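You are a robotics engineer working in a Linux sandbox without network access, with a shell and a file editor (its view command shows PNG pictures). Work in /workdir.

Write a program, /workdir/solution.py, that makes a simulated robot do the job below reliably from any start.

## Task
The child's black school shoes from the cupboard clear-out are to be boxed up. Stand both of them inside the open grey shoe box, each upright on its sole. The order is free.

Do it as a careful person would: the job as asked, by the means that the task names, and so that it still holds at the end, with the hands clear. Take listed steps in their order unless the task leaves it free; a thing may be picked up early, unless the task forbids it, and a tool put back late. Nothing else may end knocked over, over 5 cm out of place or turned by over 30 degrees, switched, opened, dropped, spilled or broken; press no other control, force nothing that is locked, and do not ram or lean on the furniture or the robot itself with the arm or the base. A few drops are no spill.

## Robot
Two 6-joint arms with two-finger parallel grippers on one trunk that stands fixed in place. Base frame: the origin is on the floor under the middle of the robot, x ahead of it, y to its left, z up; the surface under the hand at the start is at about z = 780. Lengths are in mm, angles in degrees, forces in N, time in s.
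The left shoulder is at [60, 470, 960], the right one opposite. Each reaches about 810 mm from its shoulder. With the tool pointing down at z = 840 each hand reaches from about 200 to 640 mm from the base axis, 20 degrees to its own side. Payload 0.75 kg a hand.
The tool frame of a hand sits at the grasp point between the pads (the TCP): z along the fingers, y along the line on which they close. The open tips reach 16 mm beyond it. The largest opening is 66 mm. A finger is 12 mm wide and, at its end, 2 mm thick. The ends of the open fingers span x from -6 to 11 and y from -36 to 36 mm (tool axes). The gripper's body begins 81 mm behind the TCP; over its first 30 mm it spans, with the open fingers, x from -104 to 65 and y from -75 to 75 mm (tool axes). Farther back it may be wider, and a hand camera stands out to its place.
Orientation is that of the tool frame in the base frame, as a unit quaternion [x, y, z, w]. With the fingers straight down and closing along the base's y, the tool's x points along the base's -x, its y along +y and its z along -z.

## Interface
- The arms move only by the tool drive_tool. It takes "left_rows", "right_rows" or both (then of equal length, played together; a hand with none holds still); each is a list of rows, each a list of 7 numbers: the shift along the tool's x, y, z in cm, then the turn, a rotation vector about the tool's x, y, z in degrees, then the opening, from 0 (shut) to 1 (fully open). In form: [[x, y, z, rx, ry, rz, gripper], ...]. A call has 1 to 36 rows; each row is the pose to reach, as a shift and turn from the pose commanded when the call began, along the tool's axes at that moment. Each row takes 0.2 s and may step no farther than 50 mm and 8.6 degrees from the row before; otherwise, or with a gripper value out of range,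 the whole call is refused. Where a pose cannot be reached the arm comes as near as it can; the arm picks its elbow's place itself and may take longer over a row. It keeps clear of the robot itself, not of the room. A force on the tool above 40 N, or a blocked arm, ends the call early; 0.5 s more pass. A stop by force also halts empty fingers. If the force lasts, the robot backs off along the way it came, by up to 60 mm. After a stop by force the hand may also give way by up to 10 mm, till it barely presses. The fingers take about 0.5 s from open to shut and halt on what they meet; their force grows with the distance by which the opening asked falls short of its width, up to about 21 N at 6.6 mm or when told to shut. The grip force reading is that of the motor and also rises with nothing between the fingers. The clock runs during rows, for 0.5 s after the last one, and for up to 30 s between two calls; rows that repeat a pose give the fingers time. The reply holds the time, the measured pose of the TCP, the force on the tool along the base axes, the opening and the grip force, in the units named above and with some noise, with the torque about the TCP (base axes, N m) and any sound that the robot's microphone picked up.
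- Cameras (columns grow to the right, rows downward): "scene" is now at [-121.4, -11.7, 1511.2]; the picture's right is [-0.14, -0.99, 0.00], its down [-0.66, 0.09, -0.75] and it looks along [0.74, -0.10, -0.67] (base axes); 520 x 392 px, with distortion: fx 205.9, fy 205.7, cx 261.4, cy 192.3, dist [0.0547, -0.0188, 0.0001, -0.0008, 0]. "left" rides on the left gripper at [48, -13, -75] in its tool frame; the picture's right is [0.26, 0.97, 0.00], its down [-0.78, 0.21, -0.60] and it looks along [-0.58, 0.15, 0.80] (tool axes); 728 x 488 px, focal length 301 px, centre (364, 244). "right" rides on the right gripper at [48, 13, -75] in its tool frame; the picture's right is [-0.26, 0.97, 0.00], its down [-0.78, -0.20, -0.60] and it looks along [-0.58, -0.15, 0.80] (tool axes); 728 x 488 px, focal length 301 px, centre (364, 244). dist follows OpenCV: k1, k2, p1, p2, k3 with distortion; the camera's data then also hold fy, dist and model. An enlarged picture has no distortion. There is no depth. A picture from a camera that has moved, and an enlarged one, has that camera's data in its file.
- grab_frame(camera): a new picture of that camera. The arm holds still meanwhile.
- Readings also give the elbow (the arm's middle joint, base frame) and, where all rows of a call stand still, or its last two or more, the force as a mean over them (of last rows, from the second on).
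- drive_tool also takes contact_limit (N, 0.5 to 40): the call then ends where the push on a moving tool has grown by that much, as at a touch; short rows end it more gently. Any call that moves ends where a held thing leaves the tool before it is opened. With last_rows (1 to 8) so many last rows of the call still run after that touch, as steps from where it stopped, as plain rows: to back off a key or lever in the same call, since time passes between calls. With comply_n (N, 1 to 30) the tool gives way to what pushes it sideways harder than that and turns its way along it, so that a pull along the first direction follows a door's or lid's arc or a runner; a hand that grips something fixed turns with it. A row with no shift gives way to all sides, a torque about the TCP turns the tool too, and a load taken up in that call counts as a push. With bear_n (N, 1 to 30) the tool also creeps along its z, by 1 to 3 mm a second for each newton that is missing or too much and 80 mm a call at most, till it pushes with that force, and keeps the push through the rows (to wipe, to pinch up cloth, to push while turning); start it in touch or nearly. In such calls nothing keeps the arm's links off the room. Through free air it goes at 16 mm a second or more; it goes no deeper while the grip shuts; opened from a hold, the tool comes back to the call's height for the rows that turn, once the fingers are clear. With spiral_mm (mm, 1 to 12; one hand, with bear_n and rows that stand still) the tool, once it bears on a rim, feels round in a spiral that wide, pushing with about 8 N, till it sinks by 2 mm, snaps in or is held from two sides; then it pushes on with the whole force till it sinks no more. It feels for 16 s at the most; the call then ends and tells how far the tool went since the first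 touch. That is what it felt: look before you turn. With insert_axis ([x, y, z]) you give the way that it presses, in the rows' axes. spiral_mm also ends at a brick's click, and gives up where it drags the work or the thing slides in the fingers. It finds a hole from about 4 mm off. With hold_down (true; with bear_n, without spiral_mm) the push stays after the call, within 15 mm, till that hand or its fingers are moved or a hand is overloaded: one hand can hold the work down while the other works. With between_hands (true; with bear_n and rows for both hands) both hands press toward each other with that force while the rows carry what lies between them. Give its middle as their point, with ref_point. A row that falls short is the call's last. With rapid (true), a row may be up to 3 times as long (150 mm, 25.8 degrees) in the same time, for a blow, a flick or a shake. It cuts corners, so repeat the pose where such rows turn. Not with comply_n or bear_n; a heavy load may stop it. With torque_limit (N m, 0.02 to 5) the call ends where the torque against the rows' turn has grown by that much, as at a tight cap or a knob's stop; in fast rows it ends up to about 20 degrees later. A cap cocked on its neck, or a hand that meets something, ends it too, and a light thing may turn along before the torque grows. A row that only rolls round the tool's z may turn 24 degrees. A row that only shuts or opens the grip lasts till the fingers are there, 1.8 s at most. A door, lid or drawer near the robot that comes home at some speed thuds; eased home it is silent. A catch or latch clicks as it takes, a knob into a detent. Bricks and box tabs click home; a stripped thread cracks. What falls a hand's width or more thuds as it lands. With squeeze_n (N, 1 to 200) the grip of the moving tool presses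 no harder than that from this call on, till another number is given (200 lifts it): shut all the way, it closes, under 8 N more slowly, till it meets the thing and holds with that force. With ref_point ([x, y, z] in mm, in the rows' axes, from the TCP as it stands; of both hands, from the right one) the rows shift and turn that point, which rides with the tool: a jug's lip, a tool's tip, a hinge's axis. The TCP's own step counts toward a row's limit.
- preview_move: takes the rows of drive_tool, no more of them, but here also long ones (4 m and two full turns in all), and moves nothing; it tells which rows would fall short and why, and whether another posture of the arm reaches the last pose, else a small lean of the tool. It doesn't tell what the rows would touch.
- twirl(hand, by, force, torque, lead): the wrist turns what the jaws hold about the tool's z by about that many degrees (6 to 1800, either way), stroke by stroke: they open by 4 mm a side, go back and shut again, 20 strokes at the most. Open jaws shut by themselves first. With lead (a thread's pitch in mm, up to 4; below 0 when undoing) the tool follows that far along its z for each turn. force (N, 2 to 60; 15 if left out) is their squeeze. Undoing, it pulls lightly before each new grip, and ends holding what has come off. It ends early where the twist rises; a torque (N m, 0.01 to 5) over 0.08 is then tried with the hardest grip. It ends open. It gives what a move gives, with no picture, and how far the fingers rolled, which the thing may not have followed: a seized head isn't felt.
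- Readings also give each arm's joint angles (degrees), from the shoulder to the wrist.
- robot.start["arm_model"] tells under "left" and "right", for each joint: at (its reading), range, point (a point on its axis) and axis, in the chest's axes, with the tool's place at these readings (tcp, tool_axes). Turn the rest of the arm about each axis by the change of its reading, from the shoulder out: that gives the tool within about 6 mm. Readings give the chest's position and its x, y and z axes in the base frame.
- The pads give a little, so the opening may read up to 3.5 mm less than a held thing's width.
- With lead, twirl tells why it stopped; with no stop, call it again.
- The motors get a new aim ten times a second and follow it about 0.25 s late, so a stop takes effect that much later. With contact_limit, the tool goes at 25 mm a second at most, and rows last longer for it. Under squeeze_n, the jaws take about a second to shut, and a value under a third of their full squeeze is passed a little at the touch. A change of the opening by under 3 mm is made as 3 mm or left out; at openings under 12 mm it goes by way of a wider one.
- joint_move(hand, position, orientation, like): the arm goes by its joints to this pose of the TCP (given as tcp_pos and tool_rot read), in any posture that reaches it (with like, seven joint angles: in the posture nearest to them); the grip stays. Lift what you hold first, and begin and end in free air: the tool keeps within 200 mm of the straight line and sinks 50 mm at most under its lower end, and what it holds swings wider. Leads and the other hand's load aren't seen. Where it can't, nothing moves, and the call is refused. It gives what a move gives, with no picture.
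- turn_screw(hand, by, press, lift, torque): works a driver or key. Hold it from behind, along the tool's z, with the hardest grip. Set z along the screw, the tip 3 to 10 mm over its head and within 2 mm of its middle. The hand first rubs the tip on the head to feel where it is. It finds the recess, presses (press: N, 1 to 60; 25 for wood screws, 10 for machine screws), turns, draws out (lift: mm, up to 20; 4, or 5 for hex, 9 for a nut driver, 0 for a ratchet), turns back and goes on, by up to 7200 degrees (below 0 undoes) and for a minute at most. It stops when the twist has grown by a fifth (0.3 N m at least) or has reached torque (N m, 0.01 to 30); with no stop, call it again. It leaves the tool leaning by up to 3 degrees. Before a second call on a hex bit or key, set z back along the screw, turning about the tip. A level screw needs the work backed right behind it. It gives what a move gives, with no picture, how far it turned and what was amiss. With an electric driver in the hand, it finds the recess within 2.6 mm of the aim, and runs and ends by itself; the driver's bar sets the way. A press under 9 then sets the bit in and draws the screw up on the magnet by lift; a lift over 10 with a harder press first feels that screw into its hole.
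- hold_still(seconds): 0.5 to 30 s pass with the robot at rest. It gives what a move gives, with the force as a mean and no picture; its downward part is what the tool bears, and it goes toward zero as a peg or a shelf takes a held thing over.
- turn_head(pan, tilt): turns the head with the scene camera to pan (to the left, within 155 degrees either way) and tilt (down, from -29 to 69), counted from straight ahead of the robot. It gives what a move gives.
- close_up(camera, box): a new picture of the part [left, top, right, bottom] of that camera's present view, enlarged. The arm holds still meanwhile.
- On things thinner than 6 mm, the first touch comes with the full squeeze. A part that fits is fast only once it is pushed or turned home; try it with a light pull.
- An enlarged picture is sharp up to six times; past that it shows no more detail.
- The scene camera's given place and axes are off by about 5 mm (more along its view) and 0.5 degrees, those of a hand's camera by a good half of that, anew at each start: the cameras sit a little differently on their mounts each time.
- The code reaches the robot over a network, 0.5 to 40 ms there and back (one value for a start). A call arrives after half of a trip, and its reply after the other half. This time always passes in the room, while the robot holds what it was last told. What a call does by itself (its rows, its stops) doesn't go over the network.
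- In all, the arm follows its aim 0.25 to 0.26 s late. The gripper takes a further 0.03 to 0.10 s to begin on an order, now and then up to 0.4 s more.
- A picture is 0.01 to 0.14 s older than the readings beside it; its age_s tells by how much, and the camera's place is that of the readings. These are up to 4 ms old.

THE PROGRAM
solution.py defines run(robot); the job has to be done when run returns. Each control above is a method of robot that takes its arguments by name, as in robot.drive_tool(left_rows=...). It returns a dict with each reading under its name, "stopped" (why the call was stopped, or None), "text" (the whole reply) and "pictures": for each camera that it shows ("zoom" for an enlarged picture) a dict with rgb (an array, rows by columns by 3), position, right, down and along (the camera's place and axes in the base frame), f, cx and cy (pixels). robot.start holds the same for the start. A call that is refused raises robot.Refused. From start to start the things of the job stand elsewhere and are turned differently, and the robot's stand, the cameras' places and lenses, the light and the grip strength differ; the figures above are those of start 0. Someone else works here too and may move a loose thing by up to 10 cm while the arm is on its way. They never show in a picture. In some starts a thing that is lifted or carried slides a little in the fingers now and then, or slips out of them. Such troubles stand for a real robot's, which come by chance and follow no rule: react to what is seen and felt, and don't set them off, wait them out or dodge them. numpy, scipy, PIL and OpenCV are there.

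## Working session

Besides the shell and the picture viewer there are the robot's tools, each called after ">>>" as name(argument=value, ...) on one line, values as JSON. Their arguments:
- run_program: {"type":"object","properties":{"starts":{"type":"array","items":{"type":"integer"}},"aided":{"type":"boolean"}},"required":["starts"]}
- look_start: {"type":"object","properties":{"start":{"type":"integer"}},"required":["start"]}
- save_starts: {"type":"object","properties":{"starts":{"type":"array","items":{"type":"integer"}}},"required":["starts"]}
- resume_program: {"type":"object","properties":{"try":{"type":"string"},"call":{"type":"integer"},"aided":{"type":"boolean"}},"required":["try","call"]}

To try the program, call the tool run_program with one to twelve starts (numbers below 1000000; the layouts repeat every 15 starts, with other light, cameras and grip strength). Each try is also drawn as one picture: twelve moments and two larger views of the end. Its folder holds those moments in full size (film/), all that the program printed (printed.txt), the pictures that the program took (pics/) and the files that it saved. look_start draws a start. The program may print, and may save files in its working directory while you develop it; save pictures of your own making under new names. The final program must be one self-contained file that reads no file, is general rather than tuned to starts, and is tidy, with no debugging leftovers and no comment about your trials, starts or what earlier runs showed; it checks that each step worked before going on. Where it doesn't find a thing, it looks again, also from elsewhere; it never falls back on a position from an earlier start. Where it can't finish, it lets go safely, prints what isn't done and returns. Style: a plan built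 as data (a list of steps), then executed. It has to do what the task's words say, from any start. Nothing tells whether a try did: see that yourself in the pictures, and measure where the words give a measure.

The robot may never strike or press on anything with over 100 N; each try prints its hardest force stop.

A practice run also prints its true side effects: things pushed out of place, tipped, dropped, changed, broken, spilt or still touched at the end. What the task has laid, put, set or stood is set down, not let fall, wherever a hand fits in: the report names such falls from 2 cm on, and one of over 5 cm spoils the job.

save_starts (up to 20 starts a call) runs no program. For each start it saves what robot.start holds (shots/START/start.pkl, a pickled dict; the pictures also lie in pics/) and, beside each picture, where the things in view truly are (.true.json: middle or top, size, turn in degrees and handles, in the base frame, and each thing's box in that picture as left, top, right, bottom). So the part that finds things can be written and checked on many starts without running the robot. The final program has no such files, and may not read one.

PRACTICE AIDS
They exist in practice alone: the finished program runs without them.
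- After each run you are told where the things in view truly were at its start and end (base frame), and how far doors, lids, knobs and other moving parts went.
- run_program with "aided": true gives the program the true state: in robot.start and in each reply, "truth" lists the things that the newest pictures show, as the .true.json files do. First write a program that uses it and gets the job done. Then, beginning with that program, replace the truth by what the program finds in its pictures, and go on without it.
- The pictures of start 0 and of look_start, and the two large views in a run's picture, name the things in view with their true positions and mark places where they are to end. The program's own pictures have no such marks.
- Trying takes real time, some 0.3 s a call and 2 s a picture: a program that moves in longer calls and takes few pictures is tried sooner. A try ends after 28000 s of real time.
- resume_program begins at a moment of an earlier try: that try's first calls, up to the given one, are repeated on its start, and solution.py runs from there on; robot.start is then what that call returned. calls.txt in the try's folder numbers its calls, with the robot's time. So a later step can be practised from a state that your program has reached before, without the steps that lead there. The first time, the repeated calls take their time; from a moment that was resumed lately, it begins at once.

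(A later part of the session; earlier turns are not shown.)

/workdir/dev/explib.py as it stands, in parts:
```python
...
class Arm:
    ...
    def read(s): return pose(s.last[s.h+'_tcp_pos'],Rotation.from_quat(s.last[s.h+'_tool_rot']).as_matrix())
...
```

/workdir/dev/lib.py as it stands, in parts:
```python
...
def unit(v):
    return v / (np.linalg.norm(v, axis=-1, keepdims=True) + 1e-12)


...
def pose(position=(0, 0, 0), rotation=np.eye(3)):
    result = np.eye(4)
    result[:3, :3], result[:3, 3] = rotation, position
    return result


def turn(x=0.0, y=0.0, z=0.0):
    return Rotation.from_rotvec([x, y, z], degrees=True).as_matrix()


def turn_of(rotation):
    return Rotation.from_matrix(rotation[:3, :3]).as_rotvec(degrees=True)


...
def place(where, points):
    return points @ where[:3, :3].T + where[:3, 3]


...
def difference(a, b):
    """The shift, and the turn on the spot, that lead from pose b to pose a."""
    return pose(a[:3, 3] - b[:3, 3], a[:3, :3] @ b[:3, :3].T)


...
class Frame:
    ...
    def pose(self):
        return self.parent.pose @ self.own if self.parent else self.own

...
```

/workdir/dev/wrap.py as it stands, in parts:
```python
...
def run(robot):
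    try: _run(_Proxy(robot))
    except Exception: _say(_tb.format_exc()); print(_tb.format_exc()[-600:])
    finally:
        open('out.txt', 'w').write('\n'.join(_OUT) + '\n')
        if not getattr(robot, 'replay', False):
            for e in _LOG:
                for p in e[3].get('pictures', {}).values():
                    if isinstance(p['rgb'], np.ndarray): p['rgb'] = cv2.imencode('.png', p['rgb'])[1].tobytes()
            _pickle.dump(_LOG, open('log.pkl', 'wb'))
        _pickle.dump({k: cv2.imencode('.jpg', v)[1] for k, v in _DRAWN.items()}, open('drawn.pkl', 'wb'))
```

```bash
cd /workdir/dev; cut -c1-230 ../runs/008_start4/out.txt | sed -n 20,150p
```

```text
      truth [360.0, 220.0, 815.0] -98.0 0 [780.0, 850.0] in box [288.4 -20. ] 173 ([335.0, -68.0], 89.0)
      truth [314.0, -428.0, 815.0] -137.0 0 [780.0, 850.0] in box [-360.3   14.7] 134 ([335.0, -68.0], 89.0)
== pinch left 1 [-45.  -26.5  50. ] yaw 177.0 tilt 0.0
  #14 t=19.4 descend/settle/move/drive left 1 [339.  263.9 878.2] F [5.7, -3.1, 3.2] w 33.0 0.0  
  #15 t=20.1 descend/settle/move/drive left 1 [337.5 264.1 877.8] F [6.3, -4.0, -1.4] w 33.0 0.1  
  #16 t=22.5 pinch/descend/move/drive left 9 [340.4 261.7 840.7] F [1.9, -1.9, 6.6] w 33.0 0.0 10 
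  #17 t=23.8 pinch/set_fingers/drive left 3 [339.5 261.9 840. ] F [1.4, -1.6, 10.9] w 4.2 32.8  
   FIT pinch/sight_shoe [18] Shoe 1 0.96 [0.96] [359.3 221.4 780. ] yaw -97.8 tilt 0.0 | d [-2.3  1.1  0.2  0.   0.   0.2] [ 1.  -0.5 -0.   0.   0.  -0.4] 0.1s
      belief 1 [359.3 221.4 780. ] yaw -97.8 tilt 0.0 in box [286.4 -24.2  -0. ] yaw 172.9 tilt 0.0
      truth [363.0, 219.0, 815.0] -99.0 1 [780.0, 851.0] in box [287.4 -23. ] 172 ([335.0, -68.0], 89.0)
      truth [314.0, -428.0, 815.0] -137.0 0 [780.0, 850.0] in box [-360.3   14.7] 134 ([335.0, -68.0], 89.0)
== lift left 1 
  #19 t=26.2 lift/move/drive left 9 [ 336.8  261.9 1032.8] F [1.1, -0.7, -9.8] w 3.4 32.9  
   FIT lift/sight_load [20, 21] Shoe 1 0.94 [0.97, 0.92] [361.6 224.5 975.8] yaw -96.2 tilt 3.1 | d [ 1.6 -0.1  4.   1.9 -3.6  1.5] [ 1.8 -0.3  3.4  0.1 -0.6 -0.2] 0.1s
      belief 1 [361.6 224.5 975.8] yaw -96.2 tilt 3.1 in box [289.5 -26.3 195.8] yaw 174.5 tilt 3.1
      truth [362.0, 221.0, 1008.0] -96.0 3 [968.0, 1049.0] in box [289.4 -22. ] 175 ([335.0, -68.0], 89.0)
      truth [314.0, -428.0, 815.0] -137.0 0 [780.0, 850.0] in box [-360.3   14.7] 134 ([335.0, -68.0], 89.0)
== carry left 1 [41.2 27.2  4. ] yaw 163.7 tilt 0.0
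  #22 t=28.6 carry/carry_over/move/drive left 8 [ 292.4   22.7 1042.8] F [-11.1, 21.1, -12.4] w 3.4 33.2  
      belief 1 [310.8 -18.5 986.4] yaw -107.1 tilt 4.4 in box [ 45.9  21.5 206.4] yaw 163.6 tilt 4.4
      truth [311.0, -20.0, 1015.0] -107.0 8 [966.0, 1064.0] in box [47.6 24.8] 164 ([335.0, -68.0], 89.0)
      truth [314.0, -428.0, 815.0] -137.0 0 [780.0, 850.0] in box [-360.3   14.7] 134 ([335.0, -68.0], 89.0)
== lower left 1 [41.2 27.2  4. ] yaw 163.7 tilt 0.0
== line_up left 1 [41.2 27.2  4. ] yaw 163.7 tilt 0.0
   FIT lower/line_up/sight_goal/sight_load [23, 24] Shoe 1 0.88 [0.87, 0.88] [312.6 -15.6 982.2] yaw -107.3 tilt 7.8 | d [ 0.7  0.  -1.8  3.6 -1.9 -0.1] [ 1.1  0.8 -1.2  0.4  0.  -0.4] 0.1s
   FIT lower/line_up/sight_goal/find_box [24] Box  0.91 [0.91] [331.  -65.1 780. ] yaw 89.3 tilt 0.0 | d 0.1s
   FIT lower/line_up/sight_goal [23, 24] Box  0.91 [0.9, 0.91, 0.88, 0.88] [331.  -65.1 780. ] yaw 89.3 tilt 0.0 | d [-0.1  0.1  0.7 -0.3  0.7 -0.4] [-0.3 -0.   0.5  0.   0.  -0. ] [ 0. -0. -0.  0. -0. -0.] 0.2s
      belief 1 [312.3 -15.6 982.7] yaw -107.3 tilt 7.8 in box [ 49.3  19.3 202.7] yaw 163.3 tilt 7.8
      truth [312.0, -20.0, 1015.0] -107.0 8 [966.0, 1065.0] in box [47.6 23.8] 164 ([335.0, -68.0], 89.0)
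      truth [314.0, -428.0, 815.0] -137.0 0 [780.0, 850.0] in box [-360.3   14.7] 134 ([335.0, -68.0], 89.0)
  #25 t=30.3 descend/settle/move/drive left 1 [ 291.5   18.7 1042.7] F [-11.1, 23.0, -12.3] w 3.4 32.7  
  #26 t=31.0 descend/settle/move/drive left 1 [ 289.4   18.8 1042.8] F [-11.2, 24.6, -12.6] w 3.4 33.4  
  #27 t=32.2 lower/descend/move/drive left 12 [ 289.2   18.8 1042.3] F [-12.0, 22.7, -13.6] w 3.4 33.0 10 stopped in row 3 (left hand): the force on the tool changed by as much as w
  #28 t=33.8 lower/descend/move/drive left 12 [ 289.4   17.7 1020.4] F [-5.1, 10.4, -9.3] w 3.4 33.1 14 stopped in row 6 (left hand): the force on the tool changed by as much as w
!!!! SETBACK the way down is not clear (stopped in row 6 (left hand): the force on the tool changed by as much as was asked; the commanded pose now lies on the row's line, as far along as the tool got)
      belief 1 [309.2 -18.9 959.4] yaw -107.3 tilt 7.9 in box [ 45.9  22.3 179.4] yaw 163.4 tilt 7.9
      truth [309.0, -24.0, 992.0] -107.0 10 [939.0, 1044.0] in box [43.5 26.8] 164 ([335.0, -68.0], 89.0)
      truth [314.0, -428.0, 815.0] -137.0 0 [780.0, 850.0] in box [-360.3   14.7] 134 ([335.0, -68.0], 89.0)
== recover
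  #29 t=34.6 recover/put_back/move/drive left 1 [ 288.5   19.9 1046.8] F [-11.3, 22.8, -12.0] w 3.4 32.9  
  #30 t=36.7 put_back/carry_over/move/drive left 8 [ 338.5  257.1 1023.7] F [12.0, -8.9, 2.5] w 3.4 33.0  
   FIT recover/put_back/find_box [31] Box  0.66 [0.66] [331.5 -64.7 780. ] yaw 89.3 tilt 0.0 | d 0.5s
  #32 t=42.4 recover/put_back/move/drive left 21 [336.9 259.7 930. ] F [0.2, -1.5, 4.6] w 3.4 33.0 8 
  #33 t=46.5 recover/put_back/move/drive left 18 [338.9 258.6 841.3] F [2.0, -0.7, 7.3] w 3.4 33.8 8 
  #34 t=47.3 recover/put_back/move/drive left 1 [338.8 258.9 840.4] F [3.0, 0.0, 5.5] w 3.4 33.4 14 
  #35 t=49.4 recover/let_go/set_fingers/drive left 3 [338.8 259.  840.2] F [1.3, -0.5, -0.2] w 18.4 0.1  
  #36 t=53.2 park/travel/move/drive left 16 [ 230.4  473.3 1082.9] F [9.3, -0.5, 2.6] w 18.4 0.1  
      truth [366.0, 218.0, 815.0] -96.0 0 [780.0, 850.0] in box [0. 0.] 0 []
      truth [314.0, -428.0, 815.0] -137.0 0 [780.0, 850.0] in box [0. 0.] 0 []
== plan
   FIT plan/survey/find_box [37] Box  0.66 [0.66] [330.  -64.8 780. ] yaw 89.3 tilt 0.0 | d 0.4s
   FIT plan/survey/find_shoes [37, 38, 39] Shoe 1 0.85 [0.84, 0.86, 0.0] [361.2 222.2 781.5] yaw -96.3 tilt 0.7 | d [-0.8  3.9  1.5  0.1  0.7  1.4] 0.1s
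   FIT plan/survey/find_shoes [37, 38, 39] Shoe -1 0.91 [0.89, 0.0, 0.92] [ 309.9 -425.9  776.4] yaw -137.6 tilt 1.2 | d [-0.1 -2.  -3.6  0.2  1.1 -0.4] 0.1s
      belief 1 [361.2 222.2 780. ] yaw -96.3 tilt 0.0 in box [287.4 -27.9  -0. ] yaw 174.3 tilt 0.0
      belief -1 [ 309.9 -425.9  780. ] yaw -137.6 tilt 0.0 in box [-361.3   15.9    0. ] yaw 133.1 tilt 0.0
      truth [366.0, 218.0, 815.0] -96.0 0 [780.0, 850.0] in box [0. 0.] 0 []
      truth [314.0, -428.0, 815.0] -137.0 0 [780.0, 850.0] in box [0. 0.] 0 []
== reach left 1 [-45.  -26.5  50. ] yaw -3.0 tilt 0.0
  #40 t=58.6 reach/travel/move/drive left 16 [340.2 261.9 953.3] F [2.9, -1.1, 5.3] w 33.4 0.1  
   FIT reach/sight_shoe [41] Shoe 1 0.91 [0.91] [362.4 223.4 780. ] yaw -96.6 tilt 0.0 | d [-2.7 -2.6 -2.1 -1.4  0.4 -0.3] [ 1.2  1.2  0.   0.   0.  -0.3] 0.1s
  #42 t=59.4 descend/settle/move/drive left 1 [340.8 267.8 948.3] F [-9.1, 7.9, -3.1] w 33.4 0.0  
  #43 t=60.1 descend/settle/move/drive left 1 [343.9 266.1 952.8] F [-10.7, 8.6, -3.2] w 33.4 0.0  
  #44 t=63.9 reach/descend/move/drive left 16 [348.2 262.2 882.4] F [1.6, -1.1, 6.6] w 33.4 0.0 10 
   FIT reach/sight_shoe [45] Shoe 1 0.89 [0.89] [362.4 223.5 780. ] yaw -96.8 tilt 0.0 | d [-0.  -0.1  0.2  0.  -0.2  0.2] [ 0.   0.1 -0.  -0.   0.  -0.2] 0.1s
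      belief 1 [362.4 223.5 780. ] yaw -96.8 tilt 0.0 in box [288.6 -29.1  -0. ] yaw 173.9 tilt 0.0
      truth [366.0, 218.0, 815.0] -96.0 0 [780.0, 850.0] in box [286.5 -26. ] 175 ([335.0, -68.0], 89.0)
      truth [314.0, -428.0, 815.0] -137.0 0 [780.0, 850.0] in box [-360.3   14.7] 134 ([335.0, -68.0], 89.0)
== pinch left 1 [-45.  -26.5  50. ] yaw -3.0 tilt 0.0
  #46 t=64.7 descend/settle/move/drive left 1 [342.7 266.  877.3] F [6.3, -4.8, 2.8] w 33.4 0.0  
  #47 t=65.5 descend/settle/move/drive left 1 [340.4 268.5 876.9] F [-2.3, 0.5, -6.4] w 33.4 0.1  
  #48 t=67.8 pinch/descend/move/drive left 9 [349.6 263.2 842.2] F [2.2, -3.3, 5.6] w 33.4 0.0 10 
  #49 t=69.1 pinch/set_fingers/drive left 3 [348.9 263.9 840. ] F [2.0, -2.1, 4.6] w 3.6 32.8  
   FIT pinch/sight_shoe [50] Shoe 1 0.81 [0.81] [364.7 224.3 780. ] yaw -96.0 tilt 0.0 | d [-5.  -2.  -1.9  1.3  4.7 -1.6] [ 2.3  0.8  0.  -0.   0.   0.8] 0.1s
      belief 1 [364.7 224.3 780. ] yaw -96.0 tilt 0.0 in box [289.5 -31.4  -0. ] yaw 174.7 tilt 0.0
      truth [378.0, 222.0, 818.0] -93.0 5 [780.0, 857.0] in box [290.7 -37.9] 178 ([335.0, -68.0], 89.0)
      truth [314.0, -428.0, 815.0] -137.0 0 [780.0, 850.0] in box [-360.3   14.7] 134 ([335.0, -68.0], 89.0)
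== lift left 1 
  #51 t=71.6 lift/move/drive left 9 [ 349.1  263.8 1036. ] F [0.0, -2.1, -10.3] w 3.6 33.6  
   FIT lift/sight_load [52, 53] Shoe 1 0.87 [0.83, 0.89] [374.3 225.8 978.9] yaw -93.2 tilt 3.7 | d [ 5.3 -3.   3.6  2.3 -3.5  2.5] [ 5.4 -2.   2.9 -0.1 -3.5  1.7] 0.1s
      belief 1 [374.3 225.8 978.9] yaw -93.2 tilt 3.7 in box [291.1 -41.  198.9] yaw 177.5 tilt 3.7
      truth [377.0, 222.0, 1011.0] -93.0 4 [969.0, 1054.0] in box [290.7 -36.9] 178 ([335.0, -68.0], 89.0)
      truth [314.0, -428.0, 815.0] -137.0 0 [780.0, 850.0] in box [-360.3   14.7] 134 ([335.0, -68.0], 89.0)
== carry left 1 [41.2 27.2  4. ] yaw 163.7 tilt 0.0
  #54 t=74.0 carry/carry_over/move/drive left 8 [ 289.8   24.5 1045.6] F [-9.5, 20.8, -11.3] w 3.6 33.0  
      belief 1 [306.8 -20.5 990.8] yaw -107.1 tilt 5.8 in box [ 44.1  23.7 210.8] yaw 163.6 tilt 5.8
      truth [309.0, -21.0, 1020.0] -107.0 10 [968.0, 1071.0] in box [46.5 26.8] 164 ([335.0, -68.0], 89.0)
      truth [314.0, -428.0, 815.0] -137.0 0 [780.0, 850.0] in box [-360.3   14.7] 134 ([335.0, -68.0], 89.0)
== lower left 1 [41.2 27.2  4. ] yaw 163.7 tilt 0.0
== line_up left 1 [41.2 27.2  4. ] yaw 163.7 tilt 0.0
   FIT lower/line_up/sight_goal/sight_load [55, 56] Shoe 1 0.86 [0.79, 0.93] [309.8 -16.8 986.9] yaw -107.3 tilt 9.5 | d [-0.5  0.7 -2.2  4.3 -2.4  0.2] [-0.   1.3 -2.5  1.1 -0.9  0.1] 0.1s
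   FIT lower/line_up/sight_goal/find_box [56] Box  0.92 [0.92] [329.5 -65.2 780. ] yaw 89.3 tilt 0.0 | d 0.1s
   FIT lower/line_up/sight_goal [55, 56] Box  0.93 [0.99, 0.92, 0.79, 0.93] [329.5 -65.2 780. ] yaw 89.3 tilt 0.0 | d [-0.1 -0.   0.4 -0.8  0.5 -0.2] [-0.2  0.   0.3 -0.  -0.  -0. ] [-0.  0. -0.  0. -0.  0.] 0.2s
      belief 1 [309.6 -16.8 987.1] yaw -107.3 tilt 9.5 in box [ 48.1  20.5 207.1] yaw 163.3 tilt 9.5
      truth [309.0, -21.0, 1020.0] -107.0 10 [968.0, 1071.0] in box [46.5 26.8] 164 ([335.0, -68.0], 89.0)
      truth [314.0, -428.0, 815.0] -137.0 0 [780.0, 850.0] in box [-360.3   14.7] 134 ([335.0, -68.0], 89.0)
  #57 t=75.7 descend/settle/move/drive left 1 [ 289.9   21.1 1046.3] F [-11.7, 22.8, -12.8] w 3.6 32.8  
  #58 t=77.4 lower/descend/move/drive left 13 [ 290.8   20.6 1031.7] F [-10.3, 19.8, -11.8] w 3.6 32.9 10 stopped in row 6 (left hand): the force on the tool changed by as much as w
  #59 t=78.9 lower/descend/move/drive left 10 [ 291.8   19.3 1015.3] F [-2.4, 6.7, -6.1] w 3.6 33.0 14 stopped in row 5 (left hand): the force on the tool changed by as much as w
!!!! SETBACK the way down is not clear (stopped in row 5 (left hand): the force on the tool changed by as much as was asked; the commanded pose now lies on the row's line, as far along as the tool got)
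      belief 1 [308.8 -19.5 954.7] yaw -106.8 tilt 8.3 in box [ 45.4  21.3 174.7] yaw 163.9 tilt 8.3
      truth [311.0, -23.0, 984.0] -106.0 13 [925.0, 1043.0] in box [44.6 24.8] 165 ([335.0, -68.0], 89.0)
      truth [314.0, -428.0, 815.0] -137.0 0 [780.0, 850.0] in box [-360.3   14.7] 134 ([335.0, -68.0], 89.0)
== recover
  #60 t=79.8 recover/put_back/move/drive left 2 [ 290.7   21.4 1048.5] F [-10.9, 22.8, -12.0] w 3.6 33.1  
  #61 t=82.0 put_back/carry_over/move/drive left 8 [ 346.9  261.2 1025.3] F [13.1, -9.9, 3.6] w 3.6 33.2  
   FIT recover/put_back/find_box [62] Box  0.66 [0.66] [329.9 -64.9 780. ] yaw 89.3 tilt 0.0 | d 0.6s
  #63 t=87.8 recover/put_back/move/drive left 21 [345.4 264.3 932.7] F [1.9, -1.1, 4.5] w 3.6 33.4 8 
  #64 t=92.1 recover/put_back/move/drive left 19 [347.  263.  841.4] F [3.1, 0.5, 7.2] w 3.6 32.9 8 
  #65 t=92.8 recover/put_back/move/drive left 1 [347.1 263.2 840.8] F [2.1, 2.0, 7.3] w 3.6 33.3 14 
  #66 t=95.0 recover/let_go/set_fingers/drive left 3 [347.  263.3 840.7] F [1.5, -0.5, 0.5] w 17.6 0.0  
  #67 t=99.3 park/travel/move/drive left 19 [ 232.8  479.6 1083.7] F [7.0, -0.9, -0.1] w 17.6 0.0  
      truth [375.0, 222.0, 815.0] -93.0 0 [780.0, 850.0] in box [0. 0.] 0 []
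      truth [314.0, -428.0, 815.0] -137.0 0 [780.0, 850.0] in box [0. 0.] 0 []
== plan
   FIT plan/survey/find_box [68] Box  0.67 [0.67] [329.  -65.2 780. ] yaw 89.3 tilt 0.0 | d 0.4s
   FIT plan/survey/find_shoes [68, 69, 70] Shoe 1 0.85 [0.83, 0.87, 0.0] [368.9 225.8 781.4] yaw -93.2 tilt 0.9 | d [1.5 4.2 1.4 0.1 0.9 2.5] 0.1s
   FIT plan/survey/find_shoes [68, 69, 70] Shoe -1 0.91 [0.9, 0.0, 0.92] [ 308.9 -426.3  776.5] yaw -137.6 tilt 1.3 | d [-1.  -0.4 -3.5  0.2  1.3 -0. ] 0.1s
      belief 1 [368.9 225.8 780. ] yaw -93.2 tilt 0.0 in box [291.5 -36.6  -0. ] yaw 177.4 tilt 0.0
      belief -1 [ 308.9 -426.3  780. ] yaw -137.6 tilt 0.0 in box [-361.2   15.9    0. ] yaw 133.1 tilt 0.0
      truth [375.0, 222.0, 815.0] -93.0 0 [780.0, 850.0] in box [0. 0.] 0 []
      truth [314.0, -428.0, 815.0] -137.0 0 [780.0, 850.0] in box [0. 0.] 0 []
== reach left 1 [-45.  -26.5  50. ] yaw 177.0 tilt 0.0
  #71 t=104.3 reach/travel/move/drive left 14 [348.2 270.1 954.3] F [1.6, -0.5, 5.6] w 32.8 0.0  
   FIT reach/sight_shoe [72] Shoe 1 0.97 [0.97] [369.7 224.7 780. ] yaw -93.3 tilt 0.0 | d [-1.7  2.4  0.8  0.3 -1.   0. ] [ 0.8 -1.1 -0.   0.   0.  -0.1] 0.1s
  #73 t=105.2 descend/settle/move/drive left 1 [348.8 269.3 948.7] F [-9.9, 8.8, -3.6] w 32.8 0.1  
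  #74 t=105.9 descend/settle/move/drive left 1 [349.9 266.5 954.4] F [-10.7, 8.0, -3.9] w 32.8 0.1  
  #75 t=109.6 reach/descend/move/drive left 16 [353.  262.  882.8] F [2.6, -0.8, 5.8] w 32.8 0.1 10 
   FIT reach/sight_shoe [76] Shoe 1 0.97 [0.97] [369.7 224.1 780. ] yaw -93.2 tilt 0.0 | d [ 0.   1.5 -0.6 -0.6  0.1 -0. ] [-0.  -0.7  0.   0.  -0.   0.1] 0.1s
      belief 1 [369.7 224.1 780. ] yaw -93.2 tilt 0.0 in box [289.7 -37.4  -0. ] yaw 177.4 tilt 0.0
      truth [375.0, 222.0, 815.0] -93.0 0 [780.0, 850.0] in box [290.7 -34.9] 178 ([335.0, -68.0], 89.0)
      truth [314.0, -428.0, 815.0] -137.0 0 [780.0, 850.0] in box [-360.3   14.7] 134 ([335.0, -68.0], 89.0)
```

```bash
cd /workdir/dev; cat > joints.py <<'EOF'
import pickle,sys
from lib import *
np.set_printoptions(suppress=True,precision=2,linewidth=200)
USE=[0,1,3,4,5,6]
def fk(model,q,chest):
    T=pose(chest); cols=[]
    for a0,p,ax,a in zip(model['at'],np.array(model['point']),np.array(model['axis']),q):
        cols.append((place(T,p),T[:3,:3]@ax)); T=T@pose(p,turn(*(unit(ax)*(a-a0))))@pose(-p)
    tcp=place(T,np.array(model['tcp']))
    J=np.array([np.r_[np.radians(np.cross(ax,tcp-p)),ax] for p,ax in cols]).T[:,USE]
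    return tcp,J
def vec(D): return np.r_[D[:3,3],turn_of(D)]
def rd(r,h): return pose(r[h+'_tcp_pos'],Rotation.from_quat(r[h+'_tool_rot']).as_matrix())
def series(path,h):
    L=pickle.load(open(path,'rb')); m=L[0][3]['arm_model'][h]; aim=rd(L[0][3],h); q0=np.array(L[0][3][h+'_joint angles'])[USE]; clean=True
    for k,(n,tag,kw,r) in enumerate(L):
        if n=='drive_tool' and h+'_rows' in kw:
            P=[aim]+[aim@pose(np.array(x[:3])*10,turn(*x[3:6])) for x in kw[h+'_rows']]
            R=rd(r,h)
            if r['stopped']:
                clean=False
                if 'measured' in r['stopped']: aim=R
                else:
                    c=[pose(a[:3,3]+t*(b[:3,3]-a[:3,3]),turn(*(t*turn_of(difference(b,a))))@a[:3,:3]) for a,b in zip(P,P[1:]) for t in np.linspace(0,1,9)]
                    aim=min(c,key=lambda T:np.linalg.norm(T[:3,3]-R[:3,3]))
            else: aim=P[-1]
            q=r[h+'_joint angles']; tcp,J=fk(m,q,r['chest position']); q=np.array(q)[USE]
            lag=np.linalg.solve(J,vec(difference(aim,R)))
            tau=J.T@np.r_[r[h+'_wrist_force'],np.radians(1)*1000*np.array(r[h+'_torque'])]/np.radians(1)/1000
            yield dict(k=k,tag=tag,q=q,dq=q-q0,lag=lag,tau=tau,stopped=r['stopped'],clean=clean,fkerr=tcp-R[:3,3],held=1<r[h+'_grip_width']<10,J=J,cart=vec(difference(aim,R)))
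            q0=q
if __name__=='__main__':
    for d in list(series(sys.argv[1],sys.argv[2]))[:int(sys.argv[3])]:
        print('%3d %-22s'%(d['k'],d['tag'][:22]),'H' if d['held'] else ' ','S' if d['stopped'] else ' ','dq',' '.join('%6.1f'%x for x in d['dq']),'| lag',' '.join('%5.2f'%x for x in d['lag']),'| tau',' '.join('%5.2f'%x for x in d['tau']))
EOF
python3 joints.py ../runs/008_start4/log.pkl left 42; echo; python3 joints.py ../runs/008_start4/log.pkl right 22; echo;  python3 joints.py ../runs/006_start8/log.pkl left 14
```

```text
Traceback (most recent call last):
  File "/workdir/dev/joints.py", line 33, in <module>
    for d in list(series(sys.argv[1],sys.argv[2]))[:int(sys.argv[3])]:
             ~~~~^^^^^^^^^^^^^^^^^^^^^^^^^^^^^^^^^
  File "/workdir/dev/joints.py", line 15, in series
    L=pickle.load(open(path,'rb')); m=L[0][3]['arm_model'][h]; aim=rd(L[0][3],h); q0=np.array(L[0][3][h+'_joint angles'])[USE]; clean=True
                  ~~~~^^^^^^^^^^^
FileNotFoundError: [Errno 2] No such file or directory: '../runs/008_start4/log.pkl'
Traceback (most recent call last):
  File "/workdir/dev/joints.py", line 33, in <module>
    for d in list(series(sys.argv[1],sys.argv[2]))[:int(sys.argv[3])]:
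             ~~~~^^^^^^^^^^^^^^^^^^^^^^^^^^^^^^^^^
  File "/workdir/dev/joints.py", line 15, in series
    L=pickle.load(open(path,'rb')); m=L[0][3]['arm_model'][h]; aim=rd(L[0][3],h); q0=np.array(L[0][3][h+'_joint angles'])[USE]; clean=True
                  ~~~~^^^^^^^^^^^
FileNotFoundError: [Errno 2] No such file or directory: '../runs/008_start4/log.pkl'
Traceback (most recent call last):
  File "/workdir/dev/joints.py", line 33, in <module>
    for d in list(series(sys.argv[1],sys.argv[2]))[:int(sys.argv[3])]:
             ~~~~^^^^^^^^^^^^^^^^^^^^^^^^^^^^^^^^^
  File "/workdir/dev/joints.py", line 15, in series
    L=pickle.load(open(path,'rb')); m=L[0][3]['arm_model'][h]; aim=rd(L[0][3],h); q0=np.array(L[0][3][h+'_joint angles'])[USE]; clean=True
                                      ~~~~~~~^^^^^^^^^^^^^
KeyError: 'arm_model'
```

```bash
cd /workdir/runs; ls -la 008_start4 007_start4 | head -40; cat 008_start4/printed.txt | tail -3 | cut -c1-200; python3 -c "
import pickle
L=pickle.load(open('006_start8/log.pkl','rb')); print(L[0][0],L[0][1],len(L))"
```

```text
007_start4:
total 1252
drwxr-xr-x  4 agent agent   4096 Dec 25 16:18 .
drwxr-xr-x 21 agent agent   4096 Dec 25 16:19 ..
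-rw-r--r--  1 agent agent    250 Jan  1  1970 calls.txt
-rw-r--r--  1 agent agent 235593 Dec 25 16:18 drawn.pkl
drwxr-xr-x  2 agent agent   4096 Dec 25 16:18 film
-rw-r--r--  1 agent agent 956423 Jan  1  1970 film.png
-rw-r--r--  1 agent agent   3071 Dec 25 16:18 out.txt
drwxr-xr-x  2 agent agent   4096 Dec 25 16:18 pics
-rw-r--r--  1 agent agent    601 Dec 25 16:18 printed.txt
-rw-r--r--  1 agent agent  56709 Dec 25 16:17 solution.py

008_start4:
total 16516
drwxr-xr-x  4 agent agent     4096 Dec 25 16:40 .
drwxr-xr-x 21 agent agent     4096 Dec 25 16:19 ..
-rw-r--r--  1 agent agent    12122 Jan  1  1970 calls.txt
-rw-r--r--  1 agent agent 15546855 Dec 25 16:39 drawn.pkl
drwxr-xr-x  2 agent agent     4096 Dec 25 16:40 film
-rw-r--r--  1 agent agent  1138189 Jan  1  1970 film.png
-rw-r--r--  1 agent agent   120671 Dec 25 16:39 out.txt
drwxr-xr-x  2 agent agent    16384 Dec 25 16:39 pics
-rw-r--r--  1 agent agent     3236 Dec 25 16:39 printed.txt
-rw-r--r--  1 agent agent    56725 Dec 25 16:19 solution.py
Setback: the way down is not clear (stopped in row 4 (right hand): the force on the tool changed by as much as was asked; the commanded pose now lies on the row's line, as far along as the tool got)
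Setback: the way down is not clear (stopped in row 3 (right hand): the force on the tool changed by as much as was asked; the commanded pose now lies on the row's line, as far along as the tool got)
Not done: 1 of the two shoes not seen standing in the box.
drive_tool  191
```

```bash
cd /workdir/dev; python3 - <<'EOF'
s=open('wrap.py').read()
a=s.index("        if not getattr(robot, 'replay', False):"); b=s.index("        _pickle.dump({k: cv2")
s=s[:a]+'''        _pickle.dump([(n, t, kw, {**r, 'pictures': {c: {k: v for k, v in p.items() if k != 'rgb'} for c, p in r.get('pictures', {}).items()}}) for n, t, kw, r in _LOG], open('log.pkl', 'wb'))
'''+s[b:]
s=s.replace("cv2.imencode('.jpg', v)[1]","cv2.imencode('.jpg', v, [cv2.IMWRITE_JPEG_QUALITY, 80])[1]")
open('wrap.py','w').write(s)
s=open('joints.py').read()
s=s.replace("L=pickle.load(open(path,'rb')); m=","L=pickle.load(open(path,'rb'))\n    if L[0][0]!='start': L=[('start','',{},pickle.load(open('/workdir/shots/%s/start.pkl'%path.split('start')[1].split('/')[0],'rb')))]+L\n    m=")
open('joints.py','w').write(s)
EOF
python3 joints.py ../runs/006_start8/log.pkl left 26; echo; python3 joints.py ../runs/006_start14/log.pkl right 26; echo;  python3 joints.py ../runs/005_start1/log.pkl right 14
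```

```text
  2 look                       dq  -38.2    3.1    4.8    0.5   -8.5 -118.9 | lag -0.03  0.83 -1.20 -0.53  0.12 -0.13 | tau  0.08  1.58  5.85 -0.05  3.88  0.06
  5 pre                        dq    0.3    4.4    7.6    1.8  -14.6   -1.2 | lag  0.26  0.49  0.22 -0.73 -0.35  0.20 | tau  0.30 -3.06 -2.61  0.10 -0.35 -0.03
  6 pre2                       dq    0.4    1.3    1.1   -0.6   -2.5    0.1 | lag  0.10  0.62  0.01 -0.89  0.08  0.25 | tau -0.21 -3.34 -3.27  0.05 -0.68  0.01
  9 down                       dq   -0.6    3.8    0.9    0.0   -3.8   -0.7 | lag -0.08  0.55  0.20 -0.90 -0.52  0.12 | tau  0.28 -1.75 -0.97  0.15  0.29  0.03
 11 shut                   H   dq   -0.3    0.0    0.2    0.4   -0.5    0.0 | lag -0.08  0.45  0.30 -1.06 -0.69 -0.11 | tau -0.14 -5.80 -6.00  0.02 -1.55  0.10
 14 lift                   H   dq    0.0   -8.3   -9.5   -0.2   20.1   -0.1 | lag  0.13 -2.10 -0.56 -0.27  0.21  0.51 | tau  0.28  4.50  3.14 -0.03 -0.08 -0.04
 18 back                   H   dq    0.1    5.0    7.7    0.2  -15.6    0.0 | lag  0.02  0.14  0.53 -0.34 -0.28  0.02 | tau -0.74 -2.50 -2.49 -0.40 -0.50 -0.04
 21 set                    H S dq    0.0    3.2    2.0    0.4   -4.3   -0.5 | lag  0.02 -0.15  0.20 -0.93 -0.17  0.45 | tau  0.39  0.36 -0.48 -0.06 -0.81 -0.07
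 22 open                       dq    0.0    0.0    0.0   -0.3    0.5    0.2 | lag -0.00 -0.20  0.28 -0.59 -0.70  0.22 | tau -0.47  0.69  0.53 -0.08 -0.19  0.03
 23 up                         dq   -0.1   -7.5   -6.2   -0.6   14.7    0.2 | lag  0.26 -1.37 -0.39 -0.92 -0.33  0.92 | tau  0.18  3.82  2.74  0.01 -0.01 -0.07
 25 look                       dq    2.6   -8.9   10.3   -0.1   -2.2  161.2 | lag  0.29 -1.31  0.91 -0.78 -0.94  0.83 | tau -0.31 -0.53 -5.66 -0.19 -3.33 -0.05
 26 look                       dq    0.3   -1.2    1.3    0.0   -0.2   14.8 | lag  0.25 -0.93  0.60 -0.76 -0.89  0.58 | tau -0.32 -0.15 -5.03 -0.20 -3.21 -0.10
 29 pre                        dq    0.1    2.2    4.5   -1.5   -7.2   -0.1 | lag -0.12  0.92  0.95 -0.86 -1.23 -0.07 | tau  0.13 -2.33 -2.62  0.21 -0.46  0.10
 30 pre2                       dq   -0.3    2.2    1.2    0.0   -2.7   -0.9 | lag -0.08  0.86  1.08 -0.86 -1.38  0.38 | tau -0.16 -2.38 -2.69 -0.16 -0.50 -0.02
 33 down                       dq   -0.1    4.4    2.4    0.1   -6.7   -0.1 | lag  0.04  0.88  0.97 -0.91 -1.43  0.73 | tau  0.09 -2.63 -2.80 -0.01 -0.51 -0.04
 35 shut                   H   dq    0.1   -0.1    0.3   -0.3   -0.4    0.0 | lag  0.08  0.83  0.71 -0.57 -0.99  1.00 | tau -0.33 -6.18 -7.06 -0.36 -1.73 -0.18
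 38 lift                   H   dq    0.0  -10.4  -10.2    0.3   22.8    0.3 | lag  0.35 -1.38 -0.41 -0.74 -0.37  0.44 | tau -0.17  4.12  2.96 -0.12 -0.23 -0.06
 42 back                   H   dq    0.1    5.7    8.2    0.0  -16.5    0.0 | lag -0.01  1.02  0.63 -0.79 -1.30  0.29 | tau -0.20 -2.10 -2.14 -0.13 -0.18 -0.01
 45 set                    H S dq    0.0    4.9    1.7    0.0   -5.8    0.2 | lag -0.13 -0.14  0.26 -0.80 -0.15  0.21 | tau  0.05  1.04  2.50  0.04  0.89 -0.02
 46 open                       dq    0.1    0.0    0.0   -0.3    0.0    0.2 | lag -0.20 -0.12  0.21 -0.60 -0.16  0.02 | tau -0.39 -0.72 -2.27 -0.09 -1.16  0.02
 47 up                         dq   -0.1   -8.4   -6.9    0.2   17.0   -0.2 | lag  0.00 -1.70 -0.11 -0.63 -0.32 -0.13 | tau  0.60  3.80  2.91  0.21 -0.13 -0.01
 49 look                       dq   -2.4    5.3  -12.7    0.2    5.3    4.1 | lag -0.01  0.57 -0.57 -0.78 -0.05  0.19 | tau -0.19  1.36  5.66 -0.06  3.20  0.00
 52 pre                        dq   -0.1    4.3    4.3    0.1   -9.1    0.1 | lag -0.30  0.28  1.03 -0.72 -1.08  0.01 | tau  0.63 -2.45 -2.42  0.15 -0.39 -0.03
 53 pre2                       dq   -0.1    1.3    1.3    0.0   -2.4    0.0 | lag -0.51  0.38  0.99 -0.65 -1.03 -0.20 | tau  0.26 -2.81 -2.68  0.14 -0.42 -0.02
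 56 down                       dq   -0.3    4.1    2.3    0.0   -6.3    0.0 | lag -0.36  0.60  0.45 -0.60 -0.38 -0.33 | tau  0.50 -3.46 -3.20  0.19 -0.56  0.03
 58 shut                   H   dq   -0.1    0.1    0.2    0.0   -0.1    0.0 | lag -0.00  0.57 -0.02 -0.69  0.27 -0.30 | tau -0.68 -1.42 -0.25 -0.09  0.03  0.13

  1                            dq  -75.7  -40.0   19.4    0.6   20.4  -75.8 | lag  0.18  0.19 -1.10 -0.63  0.55  0.37 | tau  0.08  0.57  3.97  0.07  1.45  0.03
103 look                       dq   44.2   21.2    7.9   -0.1  -29.3  -19.3 | lag  0.33  0.56 -0.41 -0.56 -0.22 -0.09 | tau -0.37  1.03  4.62 -0.13  2.65  0.07
106 pre                        dq    0.5    6.7    5.8    0.6  -14.1   -1.5 | lag -0.11  0.73  0.23  0.02 -0.28 -0.56 | tau -0.29 -1.67 -2.17 -0.22 -0.38 -0.01
107 pre2                       dq   -0.2    2.2    1.2    0.0   -2.8   -1.0 | lag -0.05  0.71 -0.03 -0.03  0.08 -0.13 | tau  0.13 -1.77 -1.97 -0.01 -0.17 -0.05
110 down                       dq    0.0    5.8    2.3    0.2   -7.9    0.1 | lag -0.15  0.37  0.26 -0.13 -0.13 -0.08 | tau -0.10 -1.95 -2.01 -0.08 -0.18 -0.05
112 shut                   H   dq    0.0    0.0    0.2   -0.1   -0.7    0.8 | lag -0.16 -0.01  0.41 -0.25  0.26 -0.68 | tau  0.00 -3.62 -5.56  0.18 -1.62  0.19
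115 lift                   H   dq    0.0  -14.4  -11.0   -0.1   27.5   -0.2 | lag  0.06 -1.53 -0.61 -0.39  0.11  0.37 | tau  0.04  2.87  2.51 -0.05 -0.43 -0.04
119 back                   H   dq   -0.3    9.3    8.8    0.0  -20.3   -0.5 | lag  0.26  0.01  0.56 -0.11 -0.43  0.31 | tau -0.06 -1.46 -1.84 -0.17 -0.26 -0.03
122 set                    H S dq    0.6    4.9    2.5    0.1   -7.5    0.3 | lag -0.10 -0.18  0.26 -0.18  0.35 -0.00 | tau -0.46 -0.86 -1.53 -0.13 -0.88  0.04
123 open                       dq    0.1    0.0    0.0   -0.1    0.1    0.2 | lag -0.22 -0.17  0.22 -0.07  0.29 -0.20 | tau -0.04 -0.16 -1.09  0.06 -0.77  0.04
124 up                         dq   -0.7  -12.2   -7.9   -0.3   22.2   -0.2 | lag  0.14 -1.05 -0.29 -0.11  0.01  0.15 | tau -0.04  2.60  1.96 -0.06 -0.59 -0.00
126 look                       dq    4.1   -9.7    6.4    0.1    2.3  168.4 | lag  0.25 -0.83  0.57 -0.27 -0.25  0.57 | tau -0.17 -0.32 -4.59 -0.00 -3.13  0.00
127 look                       dq    0.0   -0.5    0.3    0.1    0.1    7.3 | lag  0.36 -0.78  0.57 -0.26 -0.25  0.91 | tau -0.61 -0.22 -4.09 -0.56 -2.91 -0.07
130 pre                        dq   -0.4    5.4    6.7    0.1  -12.4   -0.6 | lag -0.04  0.83  0.66 -0.18 -0.64  0.26 | tau  0.26 -1.40 -1.87  0.16 -0.14  0.00
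131 pre2                       dq    0.0    2.9    1.4    0.1   -3.7    0.0 | lag  0.09  0.64  0.64 -0.37 -0.50  0.60 | tau  0.16 -1.60 -1.89 -0.09  0.01 -0.12
134 down                       dq    0.1    5.8    3.5    0.2   -9.8    0.2 | lag -0.33  1.25  0.32 -0.12 -0.77 -0.29 | tau -0.28 -1.64 -2.03 -0.10 -0.21  0.00
136 shut                   H   dq   -0.6    0.3    0.0    1.0   -0.4   -2.0 | lag -0.19  1.38  0.08 -0.73 -0.52  0.73 | tau  0.63 -1.58  1.56  0.22  1.57 -0.05
139 lift                   H   dq   -0.2  -16.1  -13.1   -0.9   31.3    1.4 | lag  0.33 -1.33 -0.18 -0.46 -0.03  0.64 | tau  0.36  2.44  2.35  0.25 -0.51 -0.01
143 back                   H   dq    0.5    9.8   10.2    0.2  -22.0    0.0 | lag -0.22  0.84  0.74 -0.36 -0.99 -0.20 | tau -0.41 -0.85 -0.91 -0.43  0.20 -0.07
146 set                    H S dq   -0.6    6.4    2.8    0.4   -9.3   -1.0 | lag  0.20 -0.15  0.15 -0.59  0.73  0.36 | tau -0.42  0.57  1.96 -0.02  0.64  0.08
147 open                       dq    0.1    0.0    0.0   -0.1    0.1    0.2 | lag  0.25 -0.11  0.17 -0.73  0.61  0.52 | tau -0.43  0.44  1.54 -0.21  0.47  0.00
148 up                         dq    0.1  -14.2   -8.4   -0.6   23.8    1.0 | lag  0.58 -0.48 -1.02 -0.55  1.15  0.41 | tau -0.31  2.16  2.36 -0.15 -0.23  0.02
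150 look                       dq   -3.9    5.9   -8.9    0.0    1.5    2.6 | lag -0.24  1.34 -1.74 -0.56  1.40  0.14 | tau  0.44  0.69  3.89  0.26  1.79 -0.00
153 pre                        dq   -0.8    6.2    5.3    0.6  -12.3   -0.7 | lag  0.21  1.30 -0.16 -0.76  0.25  0.22 | tau  0.15 -1.73 -1.98  0.05 -0.17 -0.01
154 pre2                       dq    0.1    3.0    0.3   -0.3   -2.7    0.2 | lag  0.11  1.03 -0.01 -0.61  0.46  0.03 | tau -0.41 -2.07 -2.57 -0.11 -0.34  0.01
157 down                       dq   -0.1    6.3    1.8    0.1   -7.6   -0.2 | lag  0.43  0.64  0.63 -1.19  0.03  0.98 | tau -0.18 -1.87 -1.49 -0.16  0.11 -0.05

  2 look                       dq  -20.5   -7.8   23.4    0.5  -14.9 -110.4 | lag -0.03 -1.31  0.41 -0.53 -0.31 -0.01 | tau -0.13  0.40 -4.04 -0.13 -2.62  0.04
  4 pre                        dq   -0.2    4.5    7.0   -0.7  -13.1   -2.9 | lag  0.03  0.90  0.26 -0.57 -0.35  0.22 | tau  0.35 -1.98 -1.73  0.28  0.01  0.08
  5 pre2                       dq   -0.2    1.9    0.8   -0.3   -1.9    0.0 | lag  0.17  0.77  0.35 -0.71 -0.36  0.51 | tau  0.23 -1.98 -1.80  0.21  0.02  0.08
  7 down                     S dq    0.0    1.3    1.1   -1.3   -5.4    0.0 | lag  0.00 -0.00 -0.00 -0.00  0.00 -0.00 | tau  0.09 -1.79 -2.80 -0.11 -1.19 -0.01
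  8 shut                       dq    0.0    2.7    1.5    1.0   -0.9    0.3 | lag  0.24  0.62  0.33 -0.02 -0.88  0.23 | tau  0.12 -2.04 -1.88 -0.12 -0.06 -0.08
 10 lift                       dq    0.0  -10.2  -10.7    0.2   23.2    0.0 | lag  0.22 -1.84 -0.01  0.04 -0.34 -0.06 | tau -0.28  2.62  1.03 -0.22 -1.01 -0.02
 13 swing                      dq  -14.4   -0.2   -2.3    0.0    0.3  -54.7 | lag -0.06  0.44 -0.38 -0.30 -0.37 -0.13 | tau  0.13  0.99  4.27  0.05  2.32  0.02
 15 back                       dq   14.4    5.4   10.7    0.0  -16.5   54.6 | lag  0.26  0.77  0.34 -0.11 -0.69  0.31 | tau -0.21 -2.17 -1.56 -0.05  0.24  0.01
 17 low                        dq    2.3    2.6    3.7   -5.7   -8.3   -0.5 | lag  0.28  0.63  0.40 -0.69 -1.02 -0.00 | tau -0.21 -2.17 -2.03 -0.06 -0.13  0.08
 18 set                        dq    0.2    1.3    0.8   -1.1   -2.7    0.0 | lag  0.12  0.78  0.25 -0.31 -0.79  0.14 | tau -0.54 -2.13 -1.74 -0.22  0.01  0.06
 20 open                       dq   -0.1   -0.1    0.0    0.0   -0.3   -0.1 | lag  0.16  0.82  0.38 -0.27 -0.55 -0.02 | tau  0.14 -0.67 -1.55 -0.03 -0.52  0.02
 21 up                         dq    0.0   -9.4   -7.7    1.6   19.5   -2.0 | lag -0.08 -1.24 -0.48  0.27 -0.13 -0.48 | tau  0.05  2.75  1.50  0.03 -0.67 -0.03
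 23 look                       dq    0.5   -3.2   -0.5    4.4    6.0  154.7 | lag  0.14 -1.50  0.20 -0.00 -0.62  0.29 | tau -0.22  1.69 -0.54 -0.24 -1.41 -0.05
 24 look                       dq    0.4   -0.9    0.0    0.9    1.0   35.5 | lag -0.05 -1.35  0.13  0.05 -0.23  0.37 | tau  0.07  1.23 -1.21 -0.08 -1.82 -0.05
```

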